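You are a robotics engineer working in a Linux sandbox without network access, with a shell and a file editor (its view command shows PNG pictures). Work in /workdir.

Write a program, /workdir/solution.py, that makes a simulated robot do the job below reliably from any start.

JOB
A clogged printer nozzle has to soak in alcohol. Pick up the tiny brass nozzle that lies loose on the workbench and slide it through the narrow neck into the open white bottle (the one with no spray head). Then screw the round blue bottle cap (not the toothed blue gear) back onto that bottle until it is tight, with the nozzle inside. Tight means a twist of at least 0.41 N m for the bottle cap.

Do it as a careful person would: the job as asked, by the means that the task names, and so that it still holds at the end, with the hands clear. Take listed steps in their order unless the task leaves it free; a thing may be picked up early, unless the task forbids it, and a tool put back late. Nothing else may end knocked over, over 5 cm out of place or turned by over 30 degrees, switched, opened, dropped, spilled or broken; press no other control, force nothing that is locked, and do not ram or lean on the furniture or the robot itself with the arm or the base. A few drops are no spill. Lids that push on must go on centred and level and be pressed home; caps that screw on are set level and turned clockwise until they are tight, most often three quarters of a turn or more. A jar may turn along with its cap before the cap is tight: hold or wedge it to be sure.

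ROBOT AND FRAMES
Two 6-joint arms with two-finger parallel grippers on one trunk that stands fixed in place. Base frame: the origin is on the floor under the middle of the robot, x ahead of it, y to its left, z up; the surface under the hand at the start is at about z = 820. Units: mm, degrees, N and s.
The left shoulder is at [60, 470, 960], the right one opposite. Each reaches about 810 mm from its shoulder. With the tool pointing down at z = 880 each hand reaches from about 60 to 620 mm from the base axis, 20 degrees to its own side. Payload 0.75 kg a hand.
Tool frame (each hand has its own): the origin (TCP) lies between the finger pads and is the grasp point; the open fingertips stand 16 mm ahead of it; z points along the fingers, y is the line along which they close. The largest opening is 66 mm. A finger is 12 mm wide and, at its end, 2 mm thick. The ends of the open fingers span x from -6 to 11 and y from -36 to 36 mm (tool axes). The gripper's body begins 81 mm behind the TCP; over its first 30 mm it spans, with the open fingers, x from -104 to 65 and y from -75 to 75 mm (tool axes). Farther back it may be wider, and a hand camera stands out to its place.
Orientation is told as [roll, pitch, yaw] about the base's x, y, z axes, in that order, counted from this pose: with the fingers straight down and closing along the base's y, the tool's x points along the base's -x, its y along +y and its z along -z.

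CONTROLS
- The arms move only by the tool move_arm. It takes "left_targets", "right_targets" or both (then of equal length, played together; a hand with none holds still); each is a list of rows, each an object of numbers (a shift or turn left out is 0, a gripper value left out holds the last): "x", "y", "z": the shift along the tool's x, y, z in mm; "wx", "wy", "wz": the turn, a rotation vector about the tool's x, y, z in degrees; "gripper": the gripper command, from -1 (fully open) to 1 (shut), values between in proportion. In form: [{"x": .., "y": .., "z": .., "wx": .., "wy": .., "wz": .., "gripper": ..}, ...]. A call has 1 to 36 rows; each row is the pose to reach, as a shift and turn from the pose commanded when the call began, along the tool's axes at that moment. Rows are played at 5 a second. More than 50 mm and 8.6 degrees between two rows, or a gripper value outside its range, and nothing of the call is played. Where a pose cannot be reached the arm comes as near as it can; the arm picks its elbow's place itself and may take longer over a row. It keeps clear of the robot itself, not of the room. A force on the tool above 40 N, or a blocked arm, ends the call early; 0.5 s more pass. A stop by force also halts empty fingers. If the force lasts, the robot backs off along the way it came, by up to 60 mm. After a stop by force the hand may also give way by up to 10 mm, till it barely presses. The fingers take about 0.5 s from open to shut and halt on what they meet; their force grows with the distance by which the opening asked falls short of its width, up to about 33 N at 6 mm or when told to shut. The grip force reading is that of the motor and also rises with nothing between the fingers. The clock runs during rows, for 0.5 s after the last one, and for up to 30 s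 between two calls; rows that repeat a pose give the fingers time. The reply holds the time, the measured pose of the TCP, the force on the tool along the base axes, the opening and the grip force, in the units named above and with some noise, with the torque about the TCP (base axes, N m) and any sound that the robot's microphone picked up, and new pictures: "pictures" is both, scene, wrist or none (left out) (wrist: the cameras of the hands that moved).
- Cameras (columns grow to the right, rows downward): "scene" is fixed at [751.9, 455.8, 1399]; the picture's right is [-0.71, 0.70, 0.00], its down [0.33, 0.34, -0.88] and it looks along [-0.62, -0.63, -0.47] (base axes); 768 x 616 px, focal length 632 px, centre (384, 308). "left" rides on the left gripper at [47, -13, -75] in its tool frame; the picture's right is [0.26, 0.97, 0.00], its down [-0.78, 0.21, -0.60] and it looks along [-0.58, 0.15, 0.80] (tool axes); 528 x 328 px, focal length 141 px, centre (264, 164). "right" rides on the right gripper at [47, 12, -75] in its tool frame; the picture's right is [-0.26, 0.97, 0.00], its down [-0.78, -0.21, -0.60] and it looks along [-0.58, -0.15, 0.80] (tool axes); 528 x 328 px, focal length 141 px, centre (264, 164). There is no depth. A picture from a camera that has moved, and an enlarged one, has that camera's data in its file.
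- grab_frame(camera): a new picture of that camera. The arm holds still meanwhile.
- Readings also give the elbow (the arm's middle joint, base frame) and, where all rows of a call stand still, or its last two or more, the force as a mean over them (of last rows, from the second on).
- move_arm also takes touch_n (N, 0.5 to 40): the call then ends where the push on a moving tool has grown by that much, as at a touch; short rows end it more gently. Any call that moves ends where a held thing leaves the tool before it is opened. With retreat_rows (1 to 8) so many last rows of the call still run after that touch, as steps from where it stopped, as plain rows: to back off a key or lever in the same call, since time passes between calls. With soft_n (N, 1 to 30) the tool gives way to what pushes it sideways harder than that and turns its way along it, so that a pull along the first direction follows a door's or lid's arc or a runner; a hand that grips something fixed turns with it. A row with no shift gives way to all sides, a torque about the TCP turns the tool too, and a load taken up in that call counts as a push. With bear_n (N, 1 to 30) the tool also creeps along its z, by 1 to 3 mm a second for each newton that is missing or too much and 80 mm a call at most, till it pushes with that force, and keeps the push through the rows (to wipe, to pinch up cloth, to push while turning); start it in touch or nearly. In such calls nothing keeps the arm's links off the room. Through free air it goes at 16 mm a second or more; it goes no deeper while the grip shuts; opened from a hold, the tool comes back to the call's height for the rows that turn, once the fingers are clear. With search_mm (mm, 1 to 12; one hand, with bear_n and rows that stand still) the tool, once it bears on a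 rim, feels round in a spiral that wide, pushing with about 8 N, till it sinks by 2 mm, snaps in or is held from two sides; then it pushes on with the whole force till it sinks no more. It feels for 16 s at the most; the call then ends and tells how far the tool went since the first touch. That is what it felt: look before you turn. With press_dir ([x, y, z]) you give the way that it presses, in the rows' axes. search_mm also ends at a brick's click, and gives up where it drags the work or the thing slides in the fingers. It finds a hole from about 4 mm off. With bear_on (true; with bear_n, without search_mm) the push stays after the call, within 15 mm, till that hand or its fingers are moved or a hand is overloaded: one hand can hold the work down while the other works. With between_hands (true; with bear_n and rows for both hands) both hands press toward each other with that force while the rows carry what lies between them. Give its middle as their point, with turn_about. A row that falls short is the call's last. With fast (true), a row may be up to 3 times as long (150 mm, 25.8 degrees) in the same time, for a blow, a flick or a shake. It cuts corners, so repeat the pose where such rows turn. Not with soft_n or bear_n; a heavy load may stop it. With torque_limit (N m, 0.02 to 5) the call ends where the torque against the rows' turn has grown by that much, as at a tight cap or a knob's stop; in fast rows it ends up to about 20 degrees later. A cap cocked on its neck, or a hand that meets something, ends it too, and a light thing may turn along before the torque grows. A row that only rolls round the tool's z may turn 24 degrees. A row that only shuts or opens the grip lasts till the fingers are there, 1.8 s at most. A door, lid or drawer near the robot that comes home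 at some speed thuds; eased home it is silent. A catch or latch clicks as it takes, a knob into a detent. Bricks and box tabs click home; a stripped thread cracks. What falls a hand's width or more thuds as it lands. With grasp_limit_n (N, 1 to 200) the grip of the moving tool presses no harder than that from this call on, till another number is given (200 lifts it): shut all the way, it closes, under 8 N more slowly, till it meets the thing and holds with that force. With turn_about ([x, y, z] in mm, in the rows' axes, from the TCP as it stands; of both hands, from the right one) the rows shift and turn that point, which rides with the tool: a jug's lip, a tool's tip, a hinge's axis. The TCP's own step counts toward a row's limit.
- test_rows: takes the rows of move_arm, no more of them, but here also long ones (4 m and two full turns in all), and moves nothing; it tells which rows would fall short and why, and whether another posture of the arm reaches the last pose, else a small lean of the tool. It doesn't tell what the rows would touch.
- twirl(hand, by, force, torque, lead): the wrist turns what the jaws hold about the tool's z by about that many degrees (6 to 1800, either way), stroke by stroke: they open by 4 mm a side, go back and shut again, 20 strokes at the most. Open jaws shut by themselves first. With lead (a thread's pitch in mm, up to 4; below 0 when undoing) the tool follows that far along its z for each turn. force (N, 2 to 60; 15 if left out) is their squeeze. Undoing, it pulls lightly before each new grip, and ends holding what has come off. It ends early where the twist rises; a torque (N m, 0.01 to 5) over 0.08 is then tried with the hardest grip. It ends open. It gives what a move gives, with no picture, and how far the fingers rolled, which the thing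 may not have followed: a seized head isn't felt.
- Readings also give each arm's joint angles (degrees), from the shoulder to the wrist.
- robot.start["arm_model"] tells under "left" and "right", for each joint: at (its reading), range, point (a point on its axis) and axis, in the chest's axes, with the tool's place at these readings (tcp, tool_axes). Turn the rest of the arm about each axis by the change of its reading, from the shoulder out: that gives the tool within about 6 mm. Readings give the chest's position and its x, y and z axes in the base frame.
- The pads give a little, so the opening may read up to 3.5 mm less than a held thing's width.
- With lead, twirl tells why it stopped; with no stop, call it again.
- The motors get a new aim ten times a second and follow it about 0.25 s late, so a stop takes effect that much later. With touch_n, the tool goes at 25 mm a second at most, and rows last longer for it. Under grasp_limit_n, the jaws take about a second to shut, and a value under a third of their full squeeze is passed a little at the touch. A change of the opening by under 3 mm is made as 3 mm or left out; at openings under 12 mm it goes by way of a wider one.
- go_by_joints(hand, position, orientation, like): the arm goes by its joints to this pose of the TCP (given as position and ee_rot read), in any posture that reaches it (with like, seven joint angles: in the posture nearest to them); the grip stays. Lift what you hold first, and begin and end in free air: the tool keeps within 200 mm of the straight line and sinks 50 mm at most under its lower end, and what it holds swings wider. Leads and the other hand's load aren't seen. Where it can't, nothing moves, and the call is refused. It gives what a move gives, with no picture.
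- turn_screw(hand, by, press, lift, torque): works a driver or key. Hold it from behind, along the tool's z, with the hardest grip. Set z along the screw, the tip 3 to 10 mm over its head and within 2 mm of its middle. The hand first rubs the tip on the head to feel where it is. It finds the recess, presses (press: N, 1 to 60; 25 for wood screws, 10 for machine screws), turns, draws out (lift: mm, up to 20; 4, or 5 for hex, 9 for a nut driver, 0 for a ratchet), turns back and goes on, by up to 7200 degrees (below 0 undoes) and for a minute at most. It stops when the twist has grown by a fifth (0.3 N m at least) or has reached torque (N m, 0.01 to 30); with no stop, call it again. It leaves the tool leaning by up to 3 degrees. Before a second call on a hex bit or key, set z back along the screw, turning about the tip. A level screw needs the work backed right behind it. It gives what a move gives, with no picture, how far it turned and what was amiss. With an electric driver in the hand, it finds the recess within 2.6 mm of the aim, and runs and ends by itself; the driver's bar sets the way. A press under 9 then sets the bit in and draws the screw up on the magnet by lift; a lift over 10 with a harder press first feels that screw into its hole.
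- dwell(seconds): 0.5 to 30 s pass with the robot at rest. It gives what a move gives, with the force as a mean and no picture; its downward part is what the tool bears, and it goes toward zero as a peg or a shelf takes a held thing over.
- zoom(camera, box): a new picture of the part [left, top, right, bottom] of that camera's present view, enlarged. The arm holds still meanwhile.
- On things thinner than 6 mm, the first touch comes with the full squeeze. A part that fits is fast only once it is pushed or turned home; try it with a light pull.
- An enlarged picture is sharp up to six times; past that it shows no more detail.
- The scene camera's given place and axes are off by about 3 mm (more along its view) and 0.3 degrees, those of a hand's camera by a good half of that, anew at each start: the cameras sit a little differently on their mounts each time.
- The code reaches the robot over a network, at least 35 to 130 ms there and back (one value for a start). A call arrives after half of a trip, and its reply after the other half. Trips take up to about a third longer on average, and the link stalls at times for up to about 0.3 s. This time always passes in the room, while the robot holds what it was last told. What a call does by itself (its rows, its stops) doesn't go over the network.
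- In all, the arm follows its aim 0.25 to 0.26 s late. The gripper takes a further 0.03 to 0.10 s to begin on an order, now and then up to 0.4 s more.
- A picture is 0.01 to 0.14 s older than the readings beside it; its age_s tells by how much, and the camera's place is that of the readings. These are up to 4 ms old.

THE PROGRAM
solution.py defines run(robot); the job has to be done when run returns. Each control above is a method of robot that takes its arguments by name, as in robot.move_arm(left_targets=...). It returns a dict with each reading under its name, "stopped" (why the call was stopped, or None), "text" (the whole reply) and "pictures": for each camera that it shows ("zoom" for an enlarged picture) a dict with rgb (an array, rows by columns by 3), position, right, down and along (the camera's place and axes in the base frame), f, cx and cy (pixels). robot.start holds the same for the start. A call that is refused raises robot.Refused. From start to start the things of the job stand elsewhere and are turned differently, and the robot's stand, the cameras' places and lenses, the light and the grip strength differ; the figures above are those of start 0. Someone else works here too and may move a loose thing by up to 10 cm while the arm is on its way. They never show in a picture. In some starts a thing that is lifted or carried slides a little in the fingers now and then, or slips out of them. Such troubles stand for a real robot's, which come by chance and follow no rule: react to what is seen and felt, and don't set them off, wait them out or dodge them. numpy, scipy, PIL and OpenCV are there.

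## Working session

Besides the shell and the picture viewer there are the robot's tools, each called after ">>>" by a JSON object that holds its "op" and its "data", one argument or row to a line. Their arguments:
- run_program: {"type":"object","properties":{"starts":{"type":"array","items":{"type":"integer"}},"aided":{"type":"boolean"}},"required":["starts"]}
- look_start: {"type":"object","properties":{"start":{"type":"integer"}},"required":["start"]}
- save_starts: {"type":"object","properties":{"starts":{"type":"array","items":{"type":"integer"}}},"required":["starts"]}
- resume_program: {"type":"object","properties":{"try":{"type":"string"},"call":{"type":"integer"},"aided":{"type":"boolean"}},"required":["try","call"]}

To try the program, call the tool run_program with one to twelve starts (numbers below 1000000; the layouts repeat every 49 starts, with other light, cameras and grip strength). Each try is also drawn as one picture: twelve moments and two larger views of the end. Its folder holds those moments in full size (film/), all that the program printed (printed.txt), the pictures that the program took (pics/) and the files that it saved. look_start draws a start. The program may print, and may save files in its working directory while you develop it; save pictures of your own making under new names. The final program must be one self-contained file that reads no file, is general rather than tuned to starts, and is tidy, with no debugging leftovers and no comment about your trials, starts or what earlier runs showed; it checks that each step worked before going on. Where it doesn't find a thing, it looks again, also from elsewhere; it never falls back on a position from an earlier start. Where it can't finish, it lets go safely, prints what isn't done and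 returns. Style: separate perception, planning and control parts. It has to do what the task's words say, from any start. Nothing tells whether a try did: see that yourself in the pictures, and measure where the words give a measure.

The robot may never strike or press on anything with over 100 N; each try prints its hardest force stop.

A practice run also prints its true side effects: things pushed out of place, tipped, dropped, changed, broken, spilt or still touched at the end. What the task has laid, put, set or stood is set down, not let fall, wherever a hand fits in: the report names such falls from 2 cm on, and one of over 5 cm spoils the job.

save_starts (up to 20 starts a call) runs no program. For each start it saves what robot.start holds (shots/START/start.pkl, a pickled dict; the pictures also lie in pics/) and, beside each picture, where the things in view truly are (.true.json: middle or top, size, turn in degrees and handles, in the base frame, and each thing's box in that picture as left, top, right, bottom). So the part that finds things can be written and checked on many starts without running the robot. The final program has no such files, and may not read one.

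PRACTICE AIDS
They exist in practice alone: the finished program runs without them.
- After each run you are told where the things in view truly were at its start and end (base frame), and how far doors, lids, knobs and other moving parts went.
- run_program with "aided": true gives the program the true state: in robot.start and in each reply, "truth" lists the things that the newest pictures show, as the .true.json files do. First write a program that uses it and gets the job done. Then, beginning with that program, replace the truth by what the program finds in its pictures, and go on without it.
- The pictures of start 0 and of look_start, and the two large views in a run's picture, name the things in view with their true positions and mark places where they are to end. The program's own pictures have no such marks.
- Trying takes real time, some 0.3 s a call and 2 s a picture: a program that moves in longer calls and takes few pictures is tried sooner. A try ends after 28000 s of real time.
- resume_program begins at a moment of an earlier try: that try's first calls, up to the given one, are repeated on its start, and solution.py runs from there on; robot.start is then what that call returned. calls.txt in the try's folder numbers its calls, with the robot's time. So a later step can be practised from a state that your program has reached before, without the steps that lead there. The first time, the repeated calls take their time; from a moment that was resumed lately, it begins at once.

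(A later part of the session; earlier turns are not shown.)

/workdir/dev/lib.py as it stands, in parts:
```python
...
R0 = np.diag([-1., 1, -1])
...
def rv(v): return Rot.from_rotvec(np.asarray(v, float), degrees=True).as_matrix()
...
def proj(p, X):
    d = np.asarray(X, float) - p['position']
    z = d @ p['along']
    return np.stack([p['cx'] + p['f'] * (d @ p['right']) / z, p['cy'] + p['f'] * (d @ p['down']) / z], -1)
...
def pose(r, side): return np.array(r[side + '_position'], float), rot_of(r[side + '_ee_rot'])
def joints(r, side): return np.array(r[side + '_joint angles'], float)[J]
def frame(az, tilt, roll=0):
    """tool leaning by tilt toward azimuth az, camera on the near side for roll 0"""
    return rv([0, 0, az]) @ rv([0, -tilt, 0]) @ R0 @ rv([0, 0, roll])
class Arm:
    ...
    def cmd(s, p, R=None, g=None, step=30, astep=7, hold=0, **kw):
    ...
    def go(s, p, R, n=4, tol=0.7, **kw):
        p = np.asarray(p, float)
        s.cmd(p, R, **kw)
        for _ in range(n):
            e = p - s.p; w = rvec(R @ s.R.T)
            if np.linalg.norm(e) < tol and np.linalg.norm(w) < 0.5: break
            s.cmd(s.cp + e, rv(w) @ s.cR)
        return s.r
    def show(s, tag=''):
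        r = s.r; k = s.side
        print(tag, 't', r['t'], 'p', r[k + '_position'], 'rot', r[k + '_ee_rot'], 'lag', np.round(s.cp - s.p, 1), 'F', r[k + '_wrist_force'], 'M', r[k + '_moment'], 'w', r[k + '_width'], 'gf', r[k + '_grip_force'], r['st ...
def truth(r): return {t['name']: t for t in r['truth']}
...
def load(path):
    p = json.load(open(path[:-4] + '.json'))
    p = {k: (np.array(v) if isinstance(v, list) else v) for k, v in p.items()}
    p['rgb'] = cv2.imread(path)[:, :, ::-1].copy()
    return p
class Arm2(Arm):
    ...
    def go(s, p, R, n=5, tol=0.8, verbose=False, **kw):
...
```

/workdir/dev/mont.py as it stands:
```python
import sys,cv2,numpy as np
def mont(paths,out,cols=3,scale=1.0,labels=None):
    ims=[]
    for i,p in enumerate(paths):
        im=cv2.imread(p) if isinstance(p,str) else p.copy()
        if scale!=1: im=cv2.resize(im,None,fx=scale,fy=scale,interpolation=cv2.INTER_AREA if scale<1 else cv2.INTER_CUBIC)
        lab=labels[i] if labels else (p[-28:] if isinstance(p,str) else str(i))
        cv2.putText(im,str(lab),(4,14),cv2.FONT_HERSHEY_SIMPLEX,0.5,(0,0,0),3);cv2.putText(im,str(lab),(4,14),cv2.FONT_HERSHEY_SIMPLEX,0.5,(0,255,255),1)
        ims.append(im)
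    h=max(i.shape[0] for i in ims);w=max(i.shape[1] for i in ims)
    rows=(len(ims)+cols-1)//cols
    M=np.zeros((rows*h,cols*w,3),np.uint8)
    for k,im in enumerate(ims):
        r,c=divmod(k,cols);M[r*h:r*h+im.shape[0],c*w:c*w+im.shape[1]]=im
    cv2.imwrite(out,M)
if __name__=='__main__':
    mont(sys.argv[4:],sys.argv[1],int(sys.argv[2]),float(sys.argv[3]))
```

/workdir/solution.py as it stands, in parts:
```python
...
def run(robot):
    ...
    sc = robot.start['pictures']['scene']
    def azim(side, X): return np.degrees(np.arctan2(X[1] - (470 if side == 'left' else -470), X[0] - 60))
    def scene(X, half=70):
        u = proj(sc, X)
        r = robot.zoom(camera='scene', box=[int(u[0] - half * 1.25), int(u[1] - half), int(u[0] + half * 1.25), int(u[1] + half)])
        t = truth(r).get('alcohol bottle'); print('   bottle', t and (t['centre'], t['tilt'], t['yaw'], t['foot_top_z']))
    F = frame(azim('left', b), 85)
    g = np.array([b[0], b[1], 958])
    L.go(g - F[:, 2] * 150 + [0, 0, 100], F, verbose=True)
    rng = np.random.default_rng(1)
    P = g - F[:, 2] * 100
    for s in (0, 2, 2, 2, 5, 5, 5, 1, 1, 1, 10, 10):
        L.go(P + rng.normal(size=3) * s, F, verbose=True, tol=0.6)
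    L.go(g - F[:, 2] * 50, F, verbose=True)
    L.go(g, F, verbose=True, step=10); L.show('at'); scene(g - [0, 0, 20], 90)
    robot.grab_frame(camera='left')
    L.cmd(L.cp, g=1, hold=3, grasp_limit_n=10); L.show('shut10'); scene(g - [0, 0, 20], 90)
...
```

>>> {"op": "run_program", "data": {
  "starts": [6],
  "aided": true
}}

```text
start 6: the program ran to its end; ended at 98 s after 101 calls; force stops 0; side effects: none; picture: runs/006_start6/film.png
truly, at the start (base frame, mm): brass nozzle middle [384.0, 169.0, 830.0], turned 12.0 degrees; alcohol bottle middle [444.0, -29.0, 909.0], turned -34.0 degrees; lamp head middle [544.0, -660.0, 977.0], turned to -0.0 degrees (shut 0.0, open 60.0); test cube middle [380.0, 241.0, 830.0], turned -90.0 degrees; spray bottle trigger middle [593.0, 0.0, 1000.0], turned to -0.0 degrees (shut 0.0, open 20.0); bottle cap middle [360.0, -170.0, 828.0], turned -90.0 degrees
truly, at the end (base frame, mm): brass nozzle middle [384.0, 169.0, 830.0], turned 12.0 degrees; alcohol bottle middle [480.0, -45.0, 911.0], turned -32.0 degrees; bottle cap middle [360.0, -170.0, 828.0], turned -90.0 degrees; spray bottle trigger middle [593.0, 0.0, 1000.0], turned to -0.0 degrees (shut 0.0, open 20.0); alcohol spray bottle middle [600.0, -30.0, 932.0], turned -76.0 degrees; sponge middle [585.0, 85.0, 836.0]; test cube middle [380.0, 241.0, 830.0], turned -90.0 degrees; sanding block middle [560.0, 195.0, 835.0], turned 22.0 degrees; filament curl middle [675.0, 25.0, 827.0], turned -10.0 degrees; dryer plug middle [658.0, -195.0, 867.0], turned -90.0 degrees; lamp head middle [544.0, -660.0, 977.0], turned to -0.0 degrees (shut 0.0, open 60.0); scrap tub middle [705.0, 195.0, 845.0], turned -95.0 degrees; printed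 panel middle [575.0, 325.0, 830.0], turned -97.0 degrees; printer plug middle [658.0, -310.0, 867.0], turned -90.0 degrees; failed print middle [760.0, 85.0, 830.0], turned -75.0 degrees
truly, parts that move: lamp head turns from 0 (shut) to 60 (open) degrees: -0 at the start, -0 to -0 on the way, -0 at the end; spray bottle trigger turns from 0 (shut) to 20 (open) degrees: -0 at the start, -0 to -0 on the way, -0 at the end; caliper slider slides from 0 (shut) to 130 (open) mm: -0 at the start, -0 to -0 on the way, -0 at the end
.3, 3.9), (11.6, 3.9), (13.3, 3.9), (11.5, 3.8)] [ 0.03 -0.29  0.02 -0.13  0.23  0.  ]
IK FAIL
IK FAIL
IK FAIL
IK FAIL
IK FAIL
[(18.3, 5.2), (16.2, 5.2), (18.2, 5.4), (18.2, 5.5), (16.6, 5.0)] [-0.05 -0.37 -0.13 -0.13  0.3   0.  ]
IK FAIL
IK FAIL
IK FAIL
IK FAIL
IK FAIL
[(23.4, 6.9), (26.0, 7.3), (23.2, 6.9), (24.9, 7.1), (23.9, 7.0)] [ 0.01 -0.34 -0.06 -0.13  0.12  0.  ]
IK FAIL
IK FAIL
IK FAIL
IK FAIL
IK FAIL
[(10.2, 3.5), (12.5, 3.6), (10.6, 3.8), (12.9, 3.9), (11.8, 3.7)] [-0.19 -0.57 -0.01 -0.13  0.11  0.04]
IK FAIL
IK FAIL
IK FAIL
IK FAIL
IK FAIL
[(9.6, 3.0), (9.8, 3.0), (10.2, 3.0), (10.9, 3.2), (10.6, 3.2)] [-0.18 -0.52 -0.14 -0.13  0.21  0.04]
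at t 68.5 p [451.8, -22.2, 955.9] rot [13.9, -84.4, -63.4] lag [ 1.9  1.  19. ] F [3.7, -5.8, -7.7] M [0.04, 0.08, 0.06] w 66.0 gf 0.1 
   bottle ([466.0, -50.0, 912.0], 19, -31.0, [815.0, 1008.0])
shut10 t 74.1 p [452.9, -21.8, 960.6] rot [14.2, -84.9, -63.6] lag [ 0.8  0.6 14.3] F [2.3, -3.7, -4.6] M [0.03, 0.1, 0.02] w 0.0 gf 24.8 
   bottle ([480.0, -45.0, 911.0], 24, -32.0, [814.0, 1008.0])
shut t 75.5 p [453.0, -21.8, 961.0] rot [14.4, -84.9, -63.7] lag [ 0.7  0.6 13.9] F [2.5, -3.9, -5.7] M [0.06, 0.07, 0.06] w 0.0 gf 24.9 
   bottle ([480.0, -45.0, 911.0], 24, -32.0, [814.0, 1008.0])
IK FAIL
IK FAIL
IK FAIL
IK FAIL
IK FAIL
[(17.1, 4.6), (15.1, 4.6), (15.4, 4.6), (15.5, 4.4), (15.7, 4.4)] [-0.11 -0.55 -0.12 -0.13  0.34  0.04]
lift t 82.9 p [464.9, -11.5, 970.7] rot [11.3, -84.6, -59.4] lag [-0.6 -0.9 -3.4] F [-2.9, 4.8, 4.9] M [0.29, 0.2, -0.07] w 0.0 gf 24.8 
   bottle ([480.0, -45.0, 911.0], 24, -32.0, [814.0, 1008.0])
IK FAIL
IK FAIL
IK FAIL
IK FAIL
IK FAIL
[(8.9, 2.9), (10.8, 2.7), (8.2, 2.7), (9.7, 2.8), (9.0, 2.9)] [-0.08 -0.67  0.09 -0.13  0.33  0.04]
carried t 89.9 p [407.4, -79.9, 970.6] rot [11.8, -84.9, -67.6] lag [-1.6  0.1 18.2] F [5.8, -7.9, -4.9] M [0.35, 0.2, -0.1] w 0.0 gf 25.3 
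   bottle ([480.0, -45.0, 911.0], 24, -32.0, [814.0, 1008.0])
IK FAIL
IK FAIL
[(10.3, 3.1), (9.0, 3.1)] [-0.11 -0.66  0.07 -0.13  0.16  0.04]
down t 94.6 p [406.9, -79.5, 959.2] rot [15.4, -84.3, -71.2] lag [-0.7 -0.5  7.2] F [2.2, -2.6, -3.2] M [-0.28, -0.13, 0.11] w 0.0 gf 24.7 
   bottle ([480.0, -45.0, 911.0], 24, -32.0, [814.0, 1008.0])
open t 96.5 p [406.5, -79.7, 959.1] rot [12.4, -84.3, -68.1] lag [-0.3 -0.3  7.3] F [2.1, -0.1, -2.9] M [-0.24, -0.26, -0.03] w 66.0 gf 0.1 
   bottle ([480.0, -45.0, 911.0], 24, -32.0, [814.0, 1008.0])
IK FAIL
   bottle ([480.0, -45.0, 911.0], 24, -32.0, [814.0, 1008.0])
```

```bash
cd /workdir; grep -v 'IK FAIL' runs/006_start6/printed.txt | head -8;  head -8 runs/006_start6/printed.txt; python3 - <<'E'
import sys; sys.path.insert(0,'/workdir/dev')
from lib import *
log,st=pickle.load(open('runs/005_start6/log.pkl','rb'))
for l in log:
    if l['side']=='left': print(l['r']['t'],l['r']['left_joint angles'],l['r']['left_ee_rot'])
E
```

```text
[(19.8, 3.0), (14.1, 2.9), (9.8, 2.5), (8.8, 2.8), (9.4, 2.6)] [-0.03  0.17 -0.25 -0.13  0.11  0.  ]
[(12.3, 3.8), (11.9, 3.8), (11.8, 3.8), (13.4, 4.1), (11.8, 4.1)] [-0.16 -0.2  -0.22 -0.13  0.33  0.  ]
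[(13.4, 4.0), (11.7, 3.9), (12.4, 3.9), (12.7, 3.9), (12.2, 4.0)] [-0.15 -0.23 -0.05 -0.13  0.37  0.  ]
[(14.4, 4.1), (12.4, 4.1), (14.1, 4.0), (11.9, 3.9), (12.5, 4.0)] [ 0.06 -0.35 -0.08 -0.13  0.38  0.  ]
[(13.2, 4.1), (13.4, 4.1), (12.7, 4.0), (12.1, 4.0), (13.5, 4.0)] [ 0.08 -0.37  0.02 -0.13  0.23  0.  ]
[(9.9, 3.3), (8.9, 3.3), (10.0, 3.5), (10.4, 3.5), (10.8, 3.3)] [ 0.07 -0.34  0.02 -0.13  0.34  0.  ]
[(14.3, 4.2), (13.1, 4.3), (14.4, 4.4), (13.7, 4.3), (13.5, 4.3)] [ 0.12 -0.29  0.04 -0.13  0.13  0.  ]
[(9.8, 3.4), (10.4, 3.3), (9.0, 3.3), (11.3, 3.4), (10.1, 3.4)] [ 0.07 -0.34 -0.02 -0.13  0.13  0.  ]
IK FAIL
IK FAIL
IK FAIL
IK FAIL
IK FAIL
[(19.8, 3.0), (14.1, 2.9), (9.8, 2.5), (8.8, 2.8), (9.4, 2.6)] [-0.03  0.17 -0.25 -0.13  0.11  0.  ]
IK FAIL
IK FAIL
2.4 [42.8, -4.6, 0.0, 120.9, 0.5, 38.8, -0.5] [-0.3, -25.0, -42.8]
3.1 [42.6, -4.6, 0.0, 121.5, 0.7, 38.1, -0.8] [-0.3, -25.1, -42.9]
4.4 [42.7, 8.9, 0.0, 121.1, 0.6, 25.2, -0.8] [-0.2, -24.9, -42.8]
5.2 [42.8, 10.1, 0.0, 120.1, 0.6, 24.9, -0.6] [-0.2, -24.9, -42.8]
6.0 [42.9, 10.2, 0.0, 120.1, -0.2, 24.6, 0.2] [0.1, -25.2, -42.9]
6.9 [43.0, 10.2, 0.0, 120.2, -0.3, 24.5, 0.4] [0.0, -25.1, -42.8]
7.7 [43.0, 10.2, 0.0, 120.3, 0.2, 24.5, 0.0] [-0.2, -25.0, -42.8]
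9.8 [42.9, -3.2, 0.0, 97.2, 0.2, 62.3, 0.0] [-0.2, -23.8, -42.8]
12.0 [52.2, 26.2, 0.0, 66.2, 0.0, 43.2, 0.2] [-0.2, -44.4, -51.8]
12.7 [52.4, 27.1, 0.0, 64.9, 0.3, 42.9, -0.5] [0.1, -45.1, -52.8]
13.5 [52.5, 27.2, 0.0, 64.8, 0.1, 42.6, -0.4] [0.2, -45.4, -52.8]
14.4 [52.5, 27.2, 0.0, 65.0, -0.2, 42.9, 0.3] [-0.1, -44.9, -52.1]
15.1 [52.5, 27.2, 0.0, 65.4, 0.0, 42.7, -0.1] [0.0, -44.8, -52.5]
16.6 [52.4, 4.1, 0.0, 98.0, 0.5, 33.7, -0.7] [-0.1, -44.2, -52.7]
18.4 [52.4, 18.9, 0.0, 124.4, -0.4, -48.4, 0.5] [-3.4, -85.1, -49.3]
19.2 [52.4, 20.5, 0.0, 124.9, 0.0, -51.2, 0.0] [-0.5, -85.8, -51.9]
19.9 [52.4, 20.5, 0.0, 125.0, -0.1, -49.7, 0.0] [0.0, -84.2, -52.5]
20.7 [52.4, 20.5, 0.0, 125.0, 0.5, -49.8, -0.4] [0.2, -84.4, -52.2]
21.5 [52.4, 20.5, 0.0, 125.0, 0.3, -49.9, -0.4] [2.0, -84.5, -54.2]
```

View /workdir/runs/006_start6/film.png

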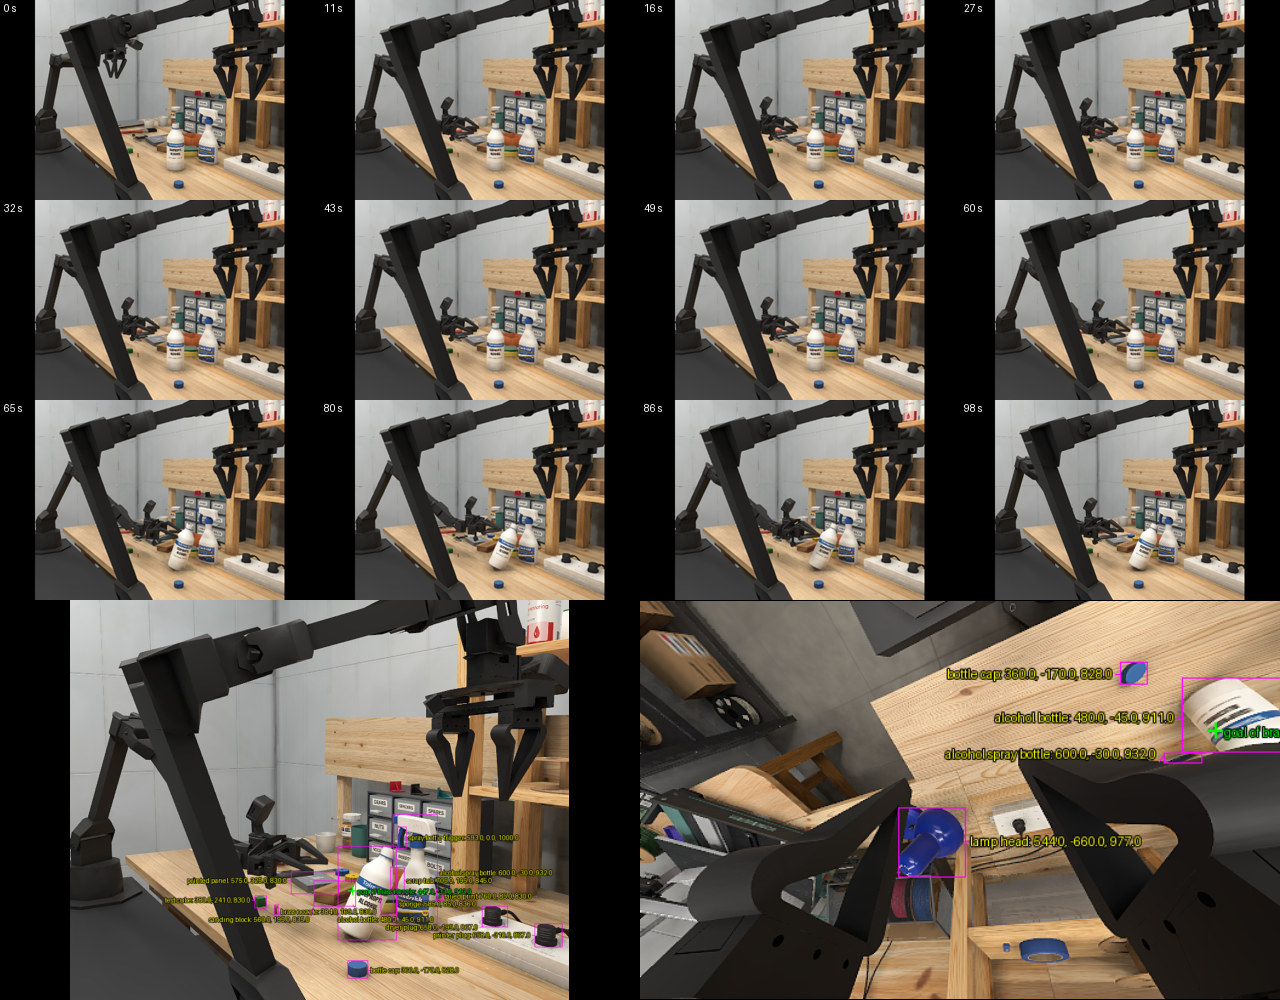

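```bash
cd /workdir; cat >> dev/lib.py <<'E'
C_TOOL = np.array([[0, 0, 1.], [0, 1, 0], [-1, 0, 0]])
class Kin2:
    def __init__(s, start, side):
        m = start['arm_model'][side]; c = np.array(start['chest position'])
        s.at = np.array(m['at'])[J]; s.rng = np.array(m['range'])[J]
        pt = np.array(m['point'])[J] + c
        s.S = pt[1]; s.sg = np.sign(m['axis'][0][2])
        s.L1 = np.linalg.norm(pt[2] - pt[1]); s.L2 = np.linalg.norm(pt[4] - pt[2]); s.L3 = np.linalg.norm(np.array(m['tcp']) + c - pt[4])
        az = np.radians(s.sg * s.at[0]); out = np.array([np.cos(az), np.sin(az), 0])
        s.off = np.degrees(np.arctan2((pt[2] - pt[1]) @ out, (pt[2] - pt[1])[2])) - s.at[1]
    def fk(s, q):
        Z = rv([0, 0, s.sg * q[0]]); F = Z @ rv([0, q[1] + q[2] - 90, 0])
        W = s.S + Z @ rv([0, q[1] + s.off, 0]) @ [0, 0, s.L1] + F[:, 0] * s.L2
        R = F @ rv([s.sg * q[3], 0, 0]) @ rv([0, q[4], 0]) @ rv([s.sg * q[5], 0, 0]) @ C_TOOL
        return W + R[:, 2] * s.L3, R
    def ik(s, p, R, q=None):
        d = p - R[:, 2] * s.L3 - s.S
        az = np.degrees(np.arctan2(d[1], d[0])); r = np.hypot(d[0], d[1]); D = np.linalg.norm(d)
        if D > s.L1 + s.L2: return np.array(q), False
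        el = np.degrees(np.arctan2(d[2], r))
        a1 = np.degrees(np.arccos((s.L1**2 + D**2 - s.L2**2) / (2 * s.L1 * D))); a2 = np.degrees(np.arccos((s.L2**2 + D**2 - s.L1**2) / (2 * s.L2 * D)))
        q1 = 90 - el - a1 - s.off; ph = a2 - el
        M = (rv([0, 0, az]) @ rv([0, ph, 0])).T @ R @ C_TOOL.T
        a = np.degrees(np.arctan2(M[1, 0], -M[2, 0])); a = (a + 90) % 180 - 90
        N = rv([-a, 0, 0]) @ M
        b = np.degrees(np.arctan2(-N[2, 0], N[0, 0])); c = np.degrees(np.arctan2(-N[1, 2], N[1, 1]))
        return np.array([s.sg * az, q1, ph + 90 - q1, s.sg * a, b, s.sg * c]), True
def rpy_of(R): return Rot.from_matrix(R @ R0.T).as_euler('xyz', degrees=True)
class Arm3(Arm2):
    def __init__(s, *a):
        super().__init__(*a); s.kin = Kin2(s.robot.start, s.side)
    def jgo(s, p, R):
        q, ok = s.kin.ik(np.asarray(p, float), R)
        s.r = s.robot.go_by_joints(hand=s.side, position=[float(x) for x in p], orientation=[float(x) for x in rpy_of(R)], like=[float(x) for x in np.insert(q, 2, 0)])
        s.cp, s.cR = np.array(p, float), R
E
python3 - <<'E'
import sys; sys.path.insert(0,'/workdir/dev')
from lib import *
np.set_printoptions(precision=2,suppress=True,linewidth=200)
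log,st=pickle.load(open('runs/005_start6/log.pkl','rb'))
for side in ('left','right'):
    k=Kin2(st,side); print(k.S,k.L1,k.L2,k.L3,k.off)
    for l in log[::3]:
        r=l['r']; p,R=pose(r,side); q=joints(r,side)
        print(k.fk(q)[0]-p, k.ik(p,R)[0]-q)
E
sed -i 's/Arm2(/Arm3(/; s/L.go(g - F\[:, 2\] \* 150 + \[0, 0, 100\], F, verbose=True)/L.jgo(g - F[:, 2] * 150 + [0, 0, 100], F); L.show("jgo"); print(L.q)/' solution.py
```

```text
[ 60.  469.9 960.1] 305.8486880795797 299.9468119517191 199.71326946399913 11.239857072378175
[ 0.1   0.04 -0.15] [ 0.03 -0.06  0.07 -0.04 -0.11  0.16]
[-0.24 -0.36  0.33] [-0.04  0.03  0.03 -0.08 -0.07  0.09]
[ 0.2  -0.17  0.08] [-0.02 -0.03  0.06  0.1  -0.04 -0.1 ]
[-0.29 -0.33  0.15] [-0.04 -0.02  0.06  0.01 -0.04 -0.04]
[-0.42 -0.12 -0.6 ] [-0.05 -0.02 -0.03  0.05 -0.05  0.03]
[ 0.12 -0.13  0.38] [ 0.    0.04  0.04  0.   -0.09  0.04]
[ 0.03 -0.17 -0.18] [-0.03  0.01  0.04 -0.06 -0.16  0.07]
[ 0.1  -0.3  -0.05] [ 0.02 -0.04  0.07  0.09 -0.03  0.03]
[ 0.3  -0.21  0.57] [-0.01  0.    0.07 -0.07  0.02  0.12]
[ 0.1   0.19 -0.42] [ 0.01 -0.   -0.01 -0.05 -0.09  0.11]
[  60.  -470.1  960.1] 305.809875576313 300.0372476876829 199.7058587022424 11.224686494634337
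[-0.47  0.26  0.08] [-0.07  0.02  0.    0.01 -0.12 -0.  ]
[-0.37  0.26  0.18] [-0.07 -0.01  0.04  0.01 -0.13 -0.  ]
[-0.37  0.26  0.18] [-0.07 -0.01  0.04  0.01 -0.13 -0.  ]
[-0.37  0.26  0.28] [-0.07 -0.01  0.07  0.01 -0.15 -0.  ]
[-0.27  0.26  0.28] [-0.07  0.03  0.03  0.01 -0.06 -0.  ]
[-0.27  0.26  0.28] [-0.07  0.03  0.03  0.01 -0.06 -0.  ]
[-0.27  0.26  0.28] [-0.07  0.03  0.03  0.01 -0.06 -0.  ]
[-0.01 -0.46  0.07] [ 0.04  0.07 -0.08  0.    0.02  0.04]
[ 0.11 -0.48 -0.23] [ 0.07 -0.03  0.01 -0.04 -0.07  0.04]
[-0.48 -0.27 -0.04] [-0.03  0.03 -0.05  0.03 -0.08  0.06]
```

>>> {"op": "run_program", "data": {
  "starts": [6],
  "aided": true
}}

```text
start 6: the program ran to its end; ended at 67 s after 73 calls; force stops 0; side effects: ipa tipped; ipa was pushed out of place; ipa is still touched; picture: runs/007_start6/film.png
truly, at the start (base frame, mm): brass nozzle middle [384.0, 169.0, 830.0], turned 12.0 degrees; alcohol bottle middle [444.0, -29.0, 909.0], turned -34.0 degrees; lamp head middle [544.0, -660.0, 977.0], turned to -0.0 degrees (shut 0.0, open 60.0); test cube middle [380.0, 241.0, 830.0], turned -90.0 degrees; spray bottle trigger middle [593.0, 0.0, 1000.0], turned to -0.0 degrees (shut 0.0, open 20.0); bottle cap middle [360.0, -170.0, 828.0], turned -90.0 degrees
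truly, at the end (base frame, mm): brass nozzle middle [384.0, 169.0, 830.0], turned 12.0 degrees; alcohol bottle middle [364.0, -27.0, 906.0], turned -37.0 degrees; bottle cap middle [360.0, -170.0, 828.0], turned -90.0 degrees; spray bottle trigger middle [593.0, 0.0, 1000.0], turned to -0.0 degrees (shut 0.0, open 20.0); alcohol spray bottle middle [600.0, -30.0, 932.0], turned -76.0 degrees; sponge middle [585.0, 85.0, 836.0]; test cube middle [380.0, 241.0, 830.0], turned -90.0 degrees; sanding block middle [560.0, 195.0, 835.0], turned 22.0 degrees; filament curl middle [675.0, 25.0, 827.0], turned -10.0 degrees; dryer plug middle [658.0, -195.0, 867.0], turned -90.0 degrees; lamp head middle [544.0, -660.0, 977.0], turned to -0.0 degrees (shut 0.0, open 60.0); printed panel middle [575.0, 325.0, 830.0], turned -97.0 degrees; printer plug middle [658.0, -310.0, 867.0], turned -90.0 degrees; scrap tub middle [705.0, 195.0, 845.0], turned -95.0 degrees; failed print middle [760.0, 85.0, 830.0], turned -75.0 degrees
truly, parts that move: lamp head turns from 0 (shut) to 60 (open) degrees: -0 at the start, -0 to -0 on the way, -0 at the end; spray bottle trigger turns from 0 (shut) to 20 (open) degrees: -0 at the start, -0 to -0 on the way, -0 at the end; caliper slider slides from 0 (shut) to 130 (open) mm: -0 at the start, -0 to -0 on the way, -0 at the end
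(0.8, 0.4), (1.3, 0.3)] [-0.02 -1.11 -0.3  -0.15 -0.36  0.05]
[(0.6, 0.2), (0.6, 0.3)] [ 0.04 -1.16 -0.31 -0.13 -0.32  0.12]
[(1.3, 0.4), (1.0, 0.3), (0.4, 0.2)] [ 0.09 -1.16 -0.28  0.16 -0.3  -0.02]
[(0.7, 0.2), (0.6, 0.2)] [ 0.1  -1.14 -0.27  0.21 -0.39 -0.04]
[(0.8, 0.2), (1.8, 0.2), (0.8, 0.2), (1.1, 0.1), (1.1, 0.1)] [-0.01 -1.18 -0.34 -0.05 -0.32  0.13]
[(0.5, 0.1)] [ 0.04 -1.18 -0.3   0.06 -0.36  0.07]
[(1.7, 0.3), (0.8, 0.6), (1.5, 0.3), (0.7, 0.4), (0.3, 0.5)] [ 0.13 -1.24 -0.38  0.33 -0.21 -0.1 ]
[(1.7, 0.1), (2.1, 0.7), (1.7, 0.5), (0.4, 0.2)] [ 0.05 -1.2  -0.31  0.33 -0.08 -0.11]
[(2.6, 0.4), (2.3, 0.6), (1.7, 0.4), (0.6, 0.1)] [ 0.1  -1.31 -0.33  0.18 -0.2  -0.07]
[(1.2, 0.4), (1.6, 0.1), (1.0, 0.4), (0.6, 0.3)] [ 0.02 -1.3  -0.37  0.19 -0.06 -0.07]
at t 42.0 p [443.9, -28.9, 958.6] rot [-2.7, -85.2, -49.6] lag [ 2.6 -1.6  8.4] F [-6.6, 8.9, 6.2] M [0.39, 0.18, -0.13] w 66.0 gf 0.0 
   bottle ([446.0, -30.0, 909.0], 1, -30.0, [820.0, 999.0])
shut10 t 44.1 p [444.1, -29.4, 958.1] rot [-8.2, -85.0, -43.9] lag [ 2.4 -1.1  8.9] F [-9.1, 10.3, 3.3] M [-0.37, -0.07, 0.07] w 58.9 gf 9.2 
   bottle ([448.0, -28.0, 909.0], 0, -30.0, [820.0, 998.0])
shut t 45.6 p [445.0, -30.6, 962.7] rot [-8.7, -85.9, -43.5] lag [1.5 0.1 4.3] F [-2.7, 0.0, 5.1] M [0.2, 0.32, 0.09] w 53.0 gf 28.7 
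   bottle ([449.0, -28.0, 909.0], 0, -30.0, [820.0, 998.0])
[(2.2, 0.3), (5.3, 1.0), (7.1, 1.0), (6.1, 0.7), (5.9, 0.9)] [ 0.27 -0.69  0.01 -0.34  0.36  0.21]
lift t 55.0 p [445.2, -31.0, 978.6] rot [5.9, -85.7, -58.2] lag [ -6.2  -2.4 -11. ] F [4.8, -3.2, 11.7] M [0.15, 0.04, 0.15] w 35.3 gf 33.3 
   bottle ([451.0, -28.0, 910.0], 2, -34.0, [819.0, 1000.0])
[(11.2, 2.5), (11.2, 2.5), (11.4, 2.3), (11.3, 2.3), (11.0, 2.2)] [1.33 1.09 0.76 0.21 1.13 4.66]
carried t 60.8 p [403.1, -84.0, 983.2] rot [25.7, -85.9, -84.1] lag [-18.1  -4.7 -42.4] F [7.8, 1.3, 20.6] M [0.8, -1.49, -0.12] w 31.7 gf 32.8 
   bottle ([415.0, -70.0, 912.0], 14, -42.0, [817.0, 1007.0])
[(20.9, 2.2), (20.8, 2.5)] [1.34 2.62 1.04 0.24 1.52 3.81]
down t 64.0 p [400.3, -85.6, 983.5] rot [-19.1, -87.2, -39.3] lag [-16.3  -0.9 -68.1] F [2.7, 6.1, 32.6] M [0.45, -0.69, 0.06] w 31.6 gf 33.1 
   bottle ([410.0, -74.0, 912.0], 12, -42.0, [817.0, 1006.0])
open t 65.7 p [390.7, -87.9, 945.8] rot [-21.8, -82.6, -37.5] lag [ -6.7   1.4 -30.4] F [2.4, -2.1, 16.9] M [0.2, -0.17, 0.06] w 66.1 gf 1.5 
   bottle ([399.0, -81.0, 912.0], 19, -43.0, [817.0, 1007.0])
   bottle ([364.0, -27.0, 906.0], 40, -37.0, [814.0, 998.0])
```

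```bash
cd /workdir; R=runs/007_start6/pics; head -3 runs/007_start6/printed.txt; python3 dev/mont.py dev/m1.png 3 0.75 $(ls $R/*_zoom.png | head -5) $(ls $R/*_left.png | tail -1)
```

```text
jgo t 3.8 p [354.4, 86.3, 1055.1] rot [-2.1, -82.7, -50.6] lag [-1.5  3.1 16. ] F [7.8, -10.9, -2.5] M [0.21, 0.37, 0.08] w 66.0 gf 0.2 
[ 52.4  -2.4 129.7  -0.6 -30.    0.7]
[(6.8, 1.0), (1.3, 0.3), (0.5, 0.3)] [ 0.02 -1.13 -0.41  0.12  0.14 -0.07]
```

View /workdir/dev/m1.png

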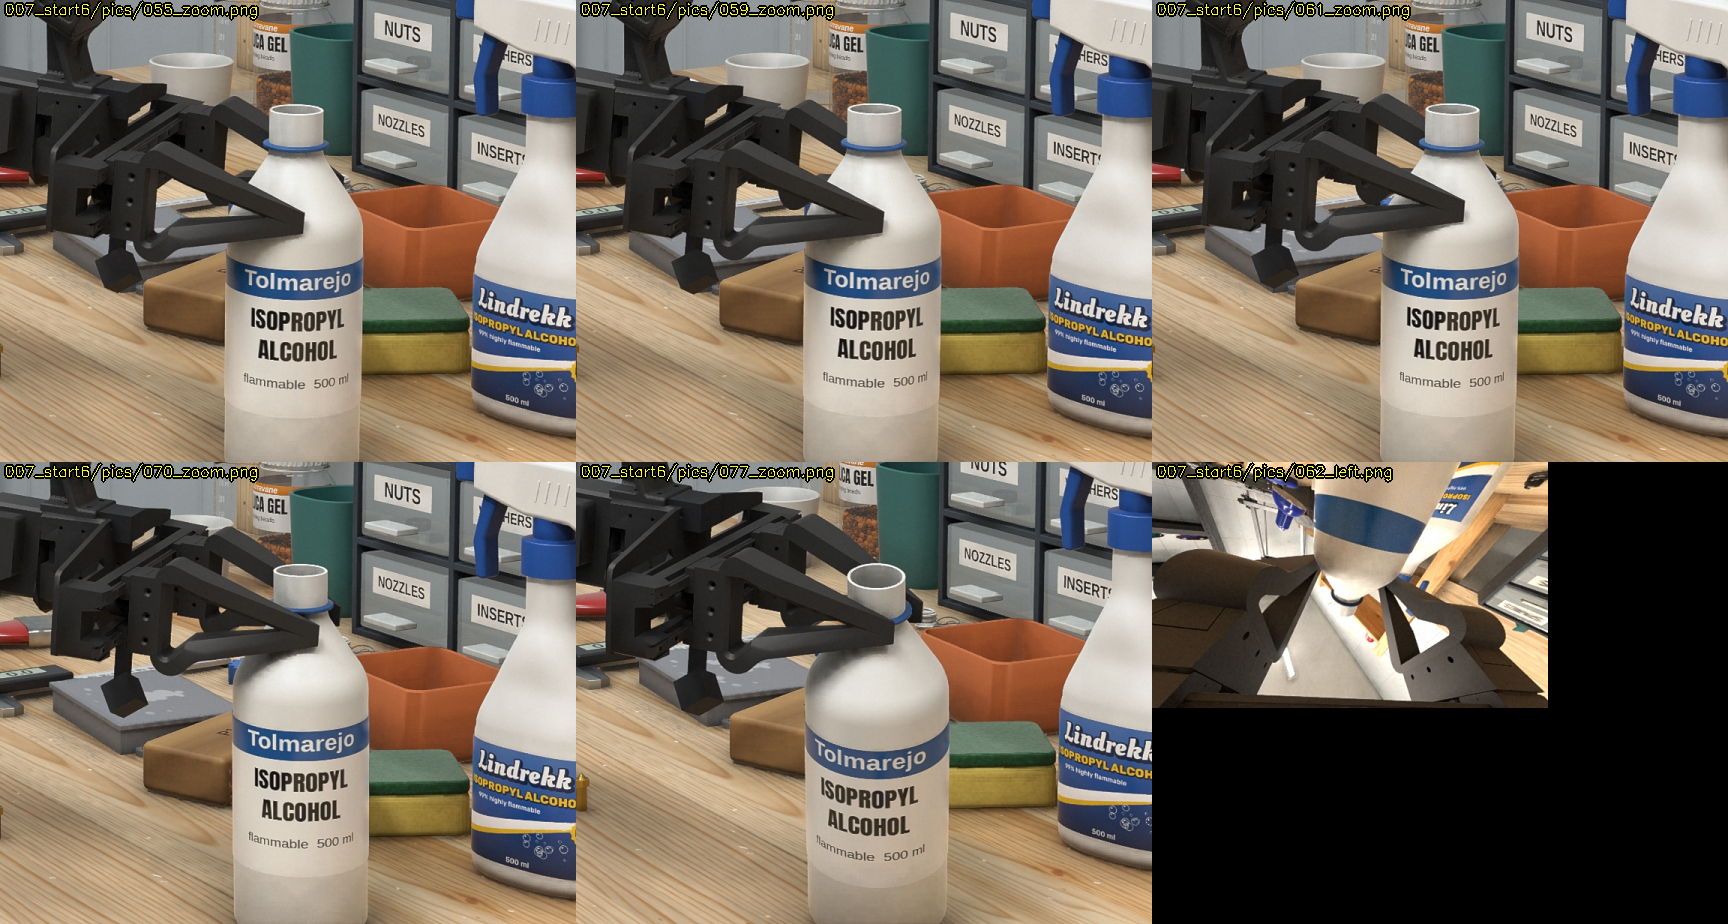

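```bash
cd /workdir; cat > solution.py <<'E'
import sys; sys.path.insert(0, '/workdir/dev')
from lib import *
def run(robot):
    log = []
    T = truth(robot.start)
    b = np.array(T['alcohol bottle']['centre'])
    L = Arm3(robot, 'left', log)
    sc = robot.start['pictures']['scene']
    def azim(side, X): return np.degrees(np.arctan2(X[1] - (470 if side == 'left' else -470), X[0] - 60))
    def bot(r=None):
        t = truth(r or robot.dwell(seconds=0.5)).get('alcohol bottle'); print('   bottle', t and (t['centre'], t['tilt'], t['yaw'], t['foot_top_z']))
    def scene(X, half=70):
        u = proj(sc, X)
        bot(robot.zoom(camera='scene', box=[int(u[0] - half * 1.25), int(u[1] - half), int(u[0] + half * 1.25), int(u[1] + half)]))
    F = frame(azim('left', b), 85)
    g = np.array([b[0], b[1], 958]) - 3.8 * F[:, 1] - 5 * F[:, 2]
    L.jgo(g - F[:, 2] * 100 + [0, 0, 100], F)
    L.go(g + [0, 0, 40], F)
    for h in (146, 142, 139, 136, 133, 130, 127, 124, 120, 112):
        g[2] = 820 + h
        L.go(g, F, n=3, step=5); L.show(f'h{h}'); scene(g)
        L.cmd(L.cp, g=1, hold=5, grasp_limit_n=4); L.show('  light'); scene(g)
        L.cmd(L.cp, g=-1, hold=2)
    L.show('open'); scene(g)
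    for h in (118, 124, 130, 140, 160):
        g[2] = 820 + h
        L.go(g, F, n=1, step=3); L.show(f'h{h}'); scene(g)
E
```

```text
(no output)
```

>>> {"op": "run_program", "data": {
  "starts": [6],
  "aided": true
}}

```text
start 6: the program ran to its end; ended at 87 s after 85 calls; force stops 0; side effects: none; picture: runs/008_start6/film.png
truly, at the start (base frame, mm): brass nozzle middle [384.0, 169.0, 830.0], turned 12.0 degrees; alcohol bottle middle [444.0, -29.0, 909.0], turned -34.0 degrees; lamp head middle [544.0, -660.0, 977.0], turned to -0.0 degrees (shut 0.0, open 60.0); test cube middle [380.0, 241.0, 830.0], turned -90.0 degrees; spray bottle trigger middle [593.0, 0.0, 1000.0], turned to -0.0 degrees (shut 0.0, open 20.0); bottle cap middle [360.0, -170.0, 828.0], turned -90.0 degrees
truly, at the end (base frame, mm): brass nozzle middle [384.0, 169.0, 830.0], turned 12.0 degrees; alcohol bottle middle [451.0, -31.0, 909.0], turned -36.0 degrees; spray bottle trigger middle [593.0, 0.0, 1000.0], turned to -0.0 degrees (shut 0.0, open 20.0); alcohol spray bottle middle [600.0, -30.0, 932.0], turned -76.0 degrees; bottle cap middle [360.0, -170.0, 828.0], turned -90.0 degrees; sponge middle [585.0, 85.0, 836.0]; sanding block middle [560.0, 195.0, 835.0], turned 22.0 degrees; dryer plug middle [658.0, -195.0, 867.0], turned -90.0 degrees; test cube middle [380.0, 241.0, 830.0], turned -90.0 degrees; lamp head middle [544.0, -660.0, 977.0], turned to -0.0 degrees (shut 0.0, open 60.0); printer plug middle [658.0, -310.0, 867.0], turned -90.0 degrees; failed print middle [760.0, 85.0, 830.0], turned -75.0 degrees; scrap tub middle [705.0, 195.0, 845.0], turned -95.0 degrees; failed print middle [800.0, -80.0, 1110.0], turned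 66.0 degrees; printed panel middle [575.0, 325.0, 830.0], turned -97.0 degrees; failed print middle [800.0, 125.0, 830.0], turned -28.0 degrees
truly, parts that move: lamp head turns from 0 (shut) to 60 (open) degrees: -0 at the start, -0 to -0 on the way, -0 at the end; spray bottle trigger turns from 0 (shut) to 20 (open) degrees: -0 at the start, -0 to -0 on the way, -0 at the end
 -1.7, 6.8] M [0.11, 0.16, 0.09] w 63.9 gf 3.2 
   bottle ([444.0, -28.0, 909.0], 0, -35.0, [820.0, 998.0])
h124 t 62.2 p [438.3, -27.4, 945.5] rot [-1.1, -85.1, -51.4] lag [ 0.7 -0.5  0.5] F [-4.0, 5.5, 7.2] M [-0.08, -0.06, 0.01] w 63.9 gf 3.5 
   bottle ([444.0, -28.0, 909.0], 0, -35.0, [820.0, 998.0])
  light t 64.0 p [438.4, -27.5, 945.4] rot [-1.1, -85.1, -51.4] lag [ 0.6 -0.4  0.6] F [-5.1, 4.4, 6.4] M [-0.09, -0.06, 0.02] w 63.9 gf 3.2 
   bottle ([444.0, -28.0, 909.0], 0, -35.0, [820.0, 998.0])
h120 t 67.9 p [438.3, -27.5, 939.7] rot [-2.1, -84.7, -50.3] lag [-0.8 -1.3 -1. ] F [-2.7, 6.1, 6.8] M [-0.32, -0.24, -0.04] w 64.1 gf 3.9 
   bottle ([444.0, -28.0, 909.0], 0, -35.0, [820.0, 998.0])
  light t 69.7 p [438.3, -27.6, 939.2] rot [-2.3, -84.6, -50.1] lag [-0.8 -1.2 -0.5] F [-3.4, 5.5, 6.0] M [-0.28, -0.3, 0.0] w 64.0 gf 3.4 
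   bottle ([444.0, -28.0, 909.0], 0, -35.0, [820.0, 998.0])
h112 t 74.1 p [438.2, -27.5, 932.7] rot [-0.8, -85.1, -51.4] lag [1.4 1.8 6.7] F [4.3, -7.2, 1.2] M [-0.08, 0.07, 0.11] w 64.0 gf 3.0 
   bottle ([445.0, -28.0, 909.0], 0, -35.0, [820.0, 998.0])
  light t 75.9 p [438.1, -27.4, 932.5] rot [-0.6, -85.0, -51.7] lag [1.5 1.7 6.9] F [4.7, -7.3, 1.9] M [-0.07, 0.05, 0.08] w 64.0 gf 3.7 
   bottle ([444.0, -28.0, 909.0], 0, -35.0, [820.0, 998.0])
open t 78.0 p [438.1, -27.4, 932.4] rot [-0.6, -85.0, -51.7] lag [1.5 1.7 7. ] F [-2.6, 2.7, 0.4] M [-0.12, -0.16, 0.0] w 64.0 gf 3.0 
   bottle ([444.0, -28.0, 909.0], 0, -35.0, [820.0, 998.0])
h118 t 80.1 p [438.0, -27.3, 932.3] rot [0.5, -84.1, -53.1] lag [ 2.6  0.3 25.6] F [4.6, -8.9, -6.7] M [0.0, 0.17, 0.09] w 64.0 gf 3.4 
   bottle ([444.0, -28.0, 909.0], 0, -36.0, [820.0, 998.0])
h124 t 81.3 p [438.3, -26.6, 932.3] rot [-0.1, -83.9, -52.1] lag [-1.2 -0.8 31.6] F [10.3, -9.6, -10.7] M [-0.31, -0.26, -0.08] w 64.0 gf 3.5 
   bottle ([444.0, -28.0, 909.0], 0, -36.0, [820.0, 998.0])
h130 t 83.0 p [436.3, -27.3, 942.0] rot [2.1, -83.9, -54.8] lag [ 1.8 -0.7 36.4] F [3.8, -7.1, -12.2] M [-0.31, -0.18, 0.07] w 63.5 gf 1.5 
   bottle ([444.0, -28.0, 910.0], 3, -38.0, [819.0, 1001.0])
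h140 t 84.8 p [439.0, -25.2, 955.3] rot [-4.0, -84.5, -48.2] lag [ 2.6 -1.1 39.4] F [-1.1, -0.8, -11.2] M [-0.35, -0.27, 0.07] w 63.4 gf 0.1 
   bottle ([451.0, -31.0, 909.0], 0, -37.0, [820.0, 998.0])
h160 t 87.1 p [436.6, -28.1, 983.4] rot [-2.5, -85.5, -50.0] lag [-0.3 -1.3 33.7] F [-0.5, 3.1, -9.9] M [-0.28, -0.24, -0.08] w 66.0 gf 0.0 
   bottle ([451.0, -31.0, 909.0], 0, -36.0, [820.0, 998.0])
```

```bash
cd /workdir; R=runs/008_start6/pics; head -32 runs/008_start6/printed.txt | cut -c1-170; python3 dev/mont.py dev/m1.png 3 0.75 $(ls $R/*_zoom.png | sed -n '2p;8p;12p;16p;20p;23p')
```

```text
h146 t 12.7 p [437.8, -27.6, 965.8] rot [-2.4, -84.8, -50.0] lag [ 0.5 -0.4 31.5] F [3.1, -4.8, -7.7] M [0.16, 0.14, 0.05] w 66.0 gf 0.0 
   bottle ([444.0, -29.0, 909.0], 0, -34.0, [820.0, 998.0])
  light t 15.7 p [437.8, -27.7, 968.5] rot [-2.6, -85.1, -49.8] lag [ 0.5 -0.3 28.8] F [2.0, -3.4, 0.9] M [0.13, 0.17, 0.06] w 47.3 gf 4.5 
   bottle ([444.0, -29.0, 909.0], 0, -34.0, [820.0, 998.0])
h142 t 21.3 p [438.3, -27.2, 963.1] rot [-0.8, -85.3, -51.9] lag [ 1.7 -0.2 18.4] F [-0.3, -2.5, -0.5] M [0.25, 0.28, 0.12] w 66.0 gf 0.0 
   bottle ([444.0, -29.0, 909.0], 0, -34.0, [820.0, 998.0])
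  light t 24.1 p [437.8, -27.3, 964.3] rot [-1.5, -85.6, -51.2] lag [ 2.2 -0.1 17.2] F [1.5, -3.3, -0.3] M [0.27, 0.31, 0.01] w 52.2 gf 4.0 
   bottle ([445.0, -28.0, 909.0], 0, -34.0, [820.0, 998.0])
h139 t 28.3 p [437.6, -27.7, 959.1] rot [1.7, -85.0, -54.3] lag [ 0.7 -1.5  7.8] F [-2.6, 3.6, 5.6] M [0.3, 0.27, 0.03] w 66.0 gf 0.0 
   bottle ([445.0, -28.0, 909.0], 0, -34.0, [820.0, 998.0])
  light t 30.5 p [437.7, -27.9, 958.7] rot [1.5, -85.0, -54.1] lag [ 0.6 -1.3  8.2] F [-4.3, 4.2, 3.8] M [0.05, 0.1, 0.07] w 58.3 gf 4.6 
   bottle ([445.0, -29.0, 909.0], 0, -34.0, [820.0, 998.0])
h136 t 35.0 p [438.0, -27.1, 954.9] rot [0.3, -84.8, -52.4] lag [-0.3  0.3 25.5] F [10.0, -10.6, -7.4] M [-0.11, -0.1, -0.05] w 66.0 gf 0.1 
   bottle ([445.0, -28.0, 909.0], 0, -34.0, [820.0, 998.0])
  light t 37.3 p [437.4, -27.1, 954.9] rot [-0.1, -84.8, -52.1] lag [ 0.3  0.3 25.5] F [6.3, -12.2, 0.0] M [0.27, 0.28, 0.07] w 62.5 gf 3.3 
   bottle ([444.0, -28.0, 909.0], 0, -35.0, [820.0, 998.0])
h133 t 42.2 p [438.2, -27.4, 953.8] rot [1.3, -85.3, -53.9] lag [ 1.6 -0.  30.4] F [3.8, -7.3, -6.9] M [0.31, 0.3, 0.07] w 66.0 gf 0.1 
   bottle ([444.0, -28.0, 909.0], 0, -35.0, [820.0, 998.0])
  light t 44.5 p [438.1, -27.5, 954.3] rot [2.8, -85.2, -55.6] lag [ 1.7  0.1 29.9] F [4.1, -7.1, -3.4] M [-0.3, -0.2, 0.04] w 62.7 gf 3.8 
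   bottle ([445.0, -28.0, 909.0], 0, -35.0, [820.0, 998.0])
h130 t 49.0 p [438.1, -27.3, 950.4] rot [-2.0, -85.1, -50.5] lag [0.7 0.4 5.1] F [2.0, -4.3, 2.8] M [-0.05, -0.01, 0.07] w 66.0 gf 0.0 
   bottle ([444.0, -28.0, 909.0], 0, -35.0, [820.0, 998.0])
  light t 51.1 p [437.8, -27.1, 950.2] rot [-4.0, -85.1, -48.5] lag [1.  0.2 5.3] F [-1.3, -0.9, 4.1] M [0.11, 0.16, 0.08] w 63.8 gf 3.3 
   bottle ([444.0, -28.0, 909.0], 0, -35.0, [820.0, 998.0])
h127 t 55.9 p [438.1, -27.5, 948.2] rot [0.0, -85.1, -52.4] lag [-0.   0.7  0.7] F [0.1, -1.5, 5.9] M [0.15, 0.19, 0.12] w 63.9 gf 2.7 
   bottle ([444.0, -28.0, 909.0], 0, -35.0, [820.0, 998.0])
  light t 57.7 p [438.1, -27.6, 947.8] rot [-0.2, -85.0, -52.3] lag [-0.   0.8  1.1] F [0.3, -1.7, 6.8] M [0.11, 0.16, 0.09] w 63.9 gf 3.2 
   bottle ([444.0, -28.0, 909.0], 0, -35.0, [820.0, 998.0])
h124 t 62.2 p [438.3, -27.4, 945.5] rot [-1.1, -85.1, -51.4] lag [ 0.7 -0.5  0.5] F [-4.0, 5.5, 7.2] M [-0.08, -0.06, 0.01] w 63.9 gf 3.5 
   bottle ([444.0, -28.0, 909.0], 0, -35.0, [820.0, 998.0])
  light t 64.0 p [438.4, -27.5, 945.4] rot [-1.1, -85.1, -51.4] lag [ 0.6 -0.4  0.6] F [-5.1, 4.4, 6.4] M [-0.09, -0.06, 0.02] w 63.9 gf 3.2 
   bottle ([444.0, -28.0, 909.0], 0, -35.0, [820.0, 998.0])
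```

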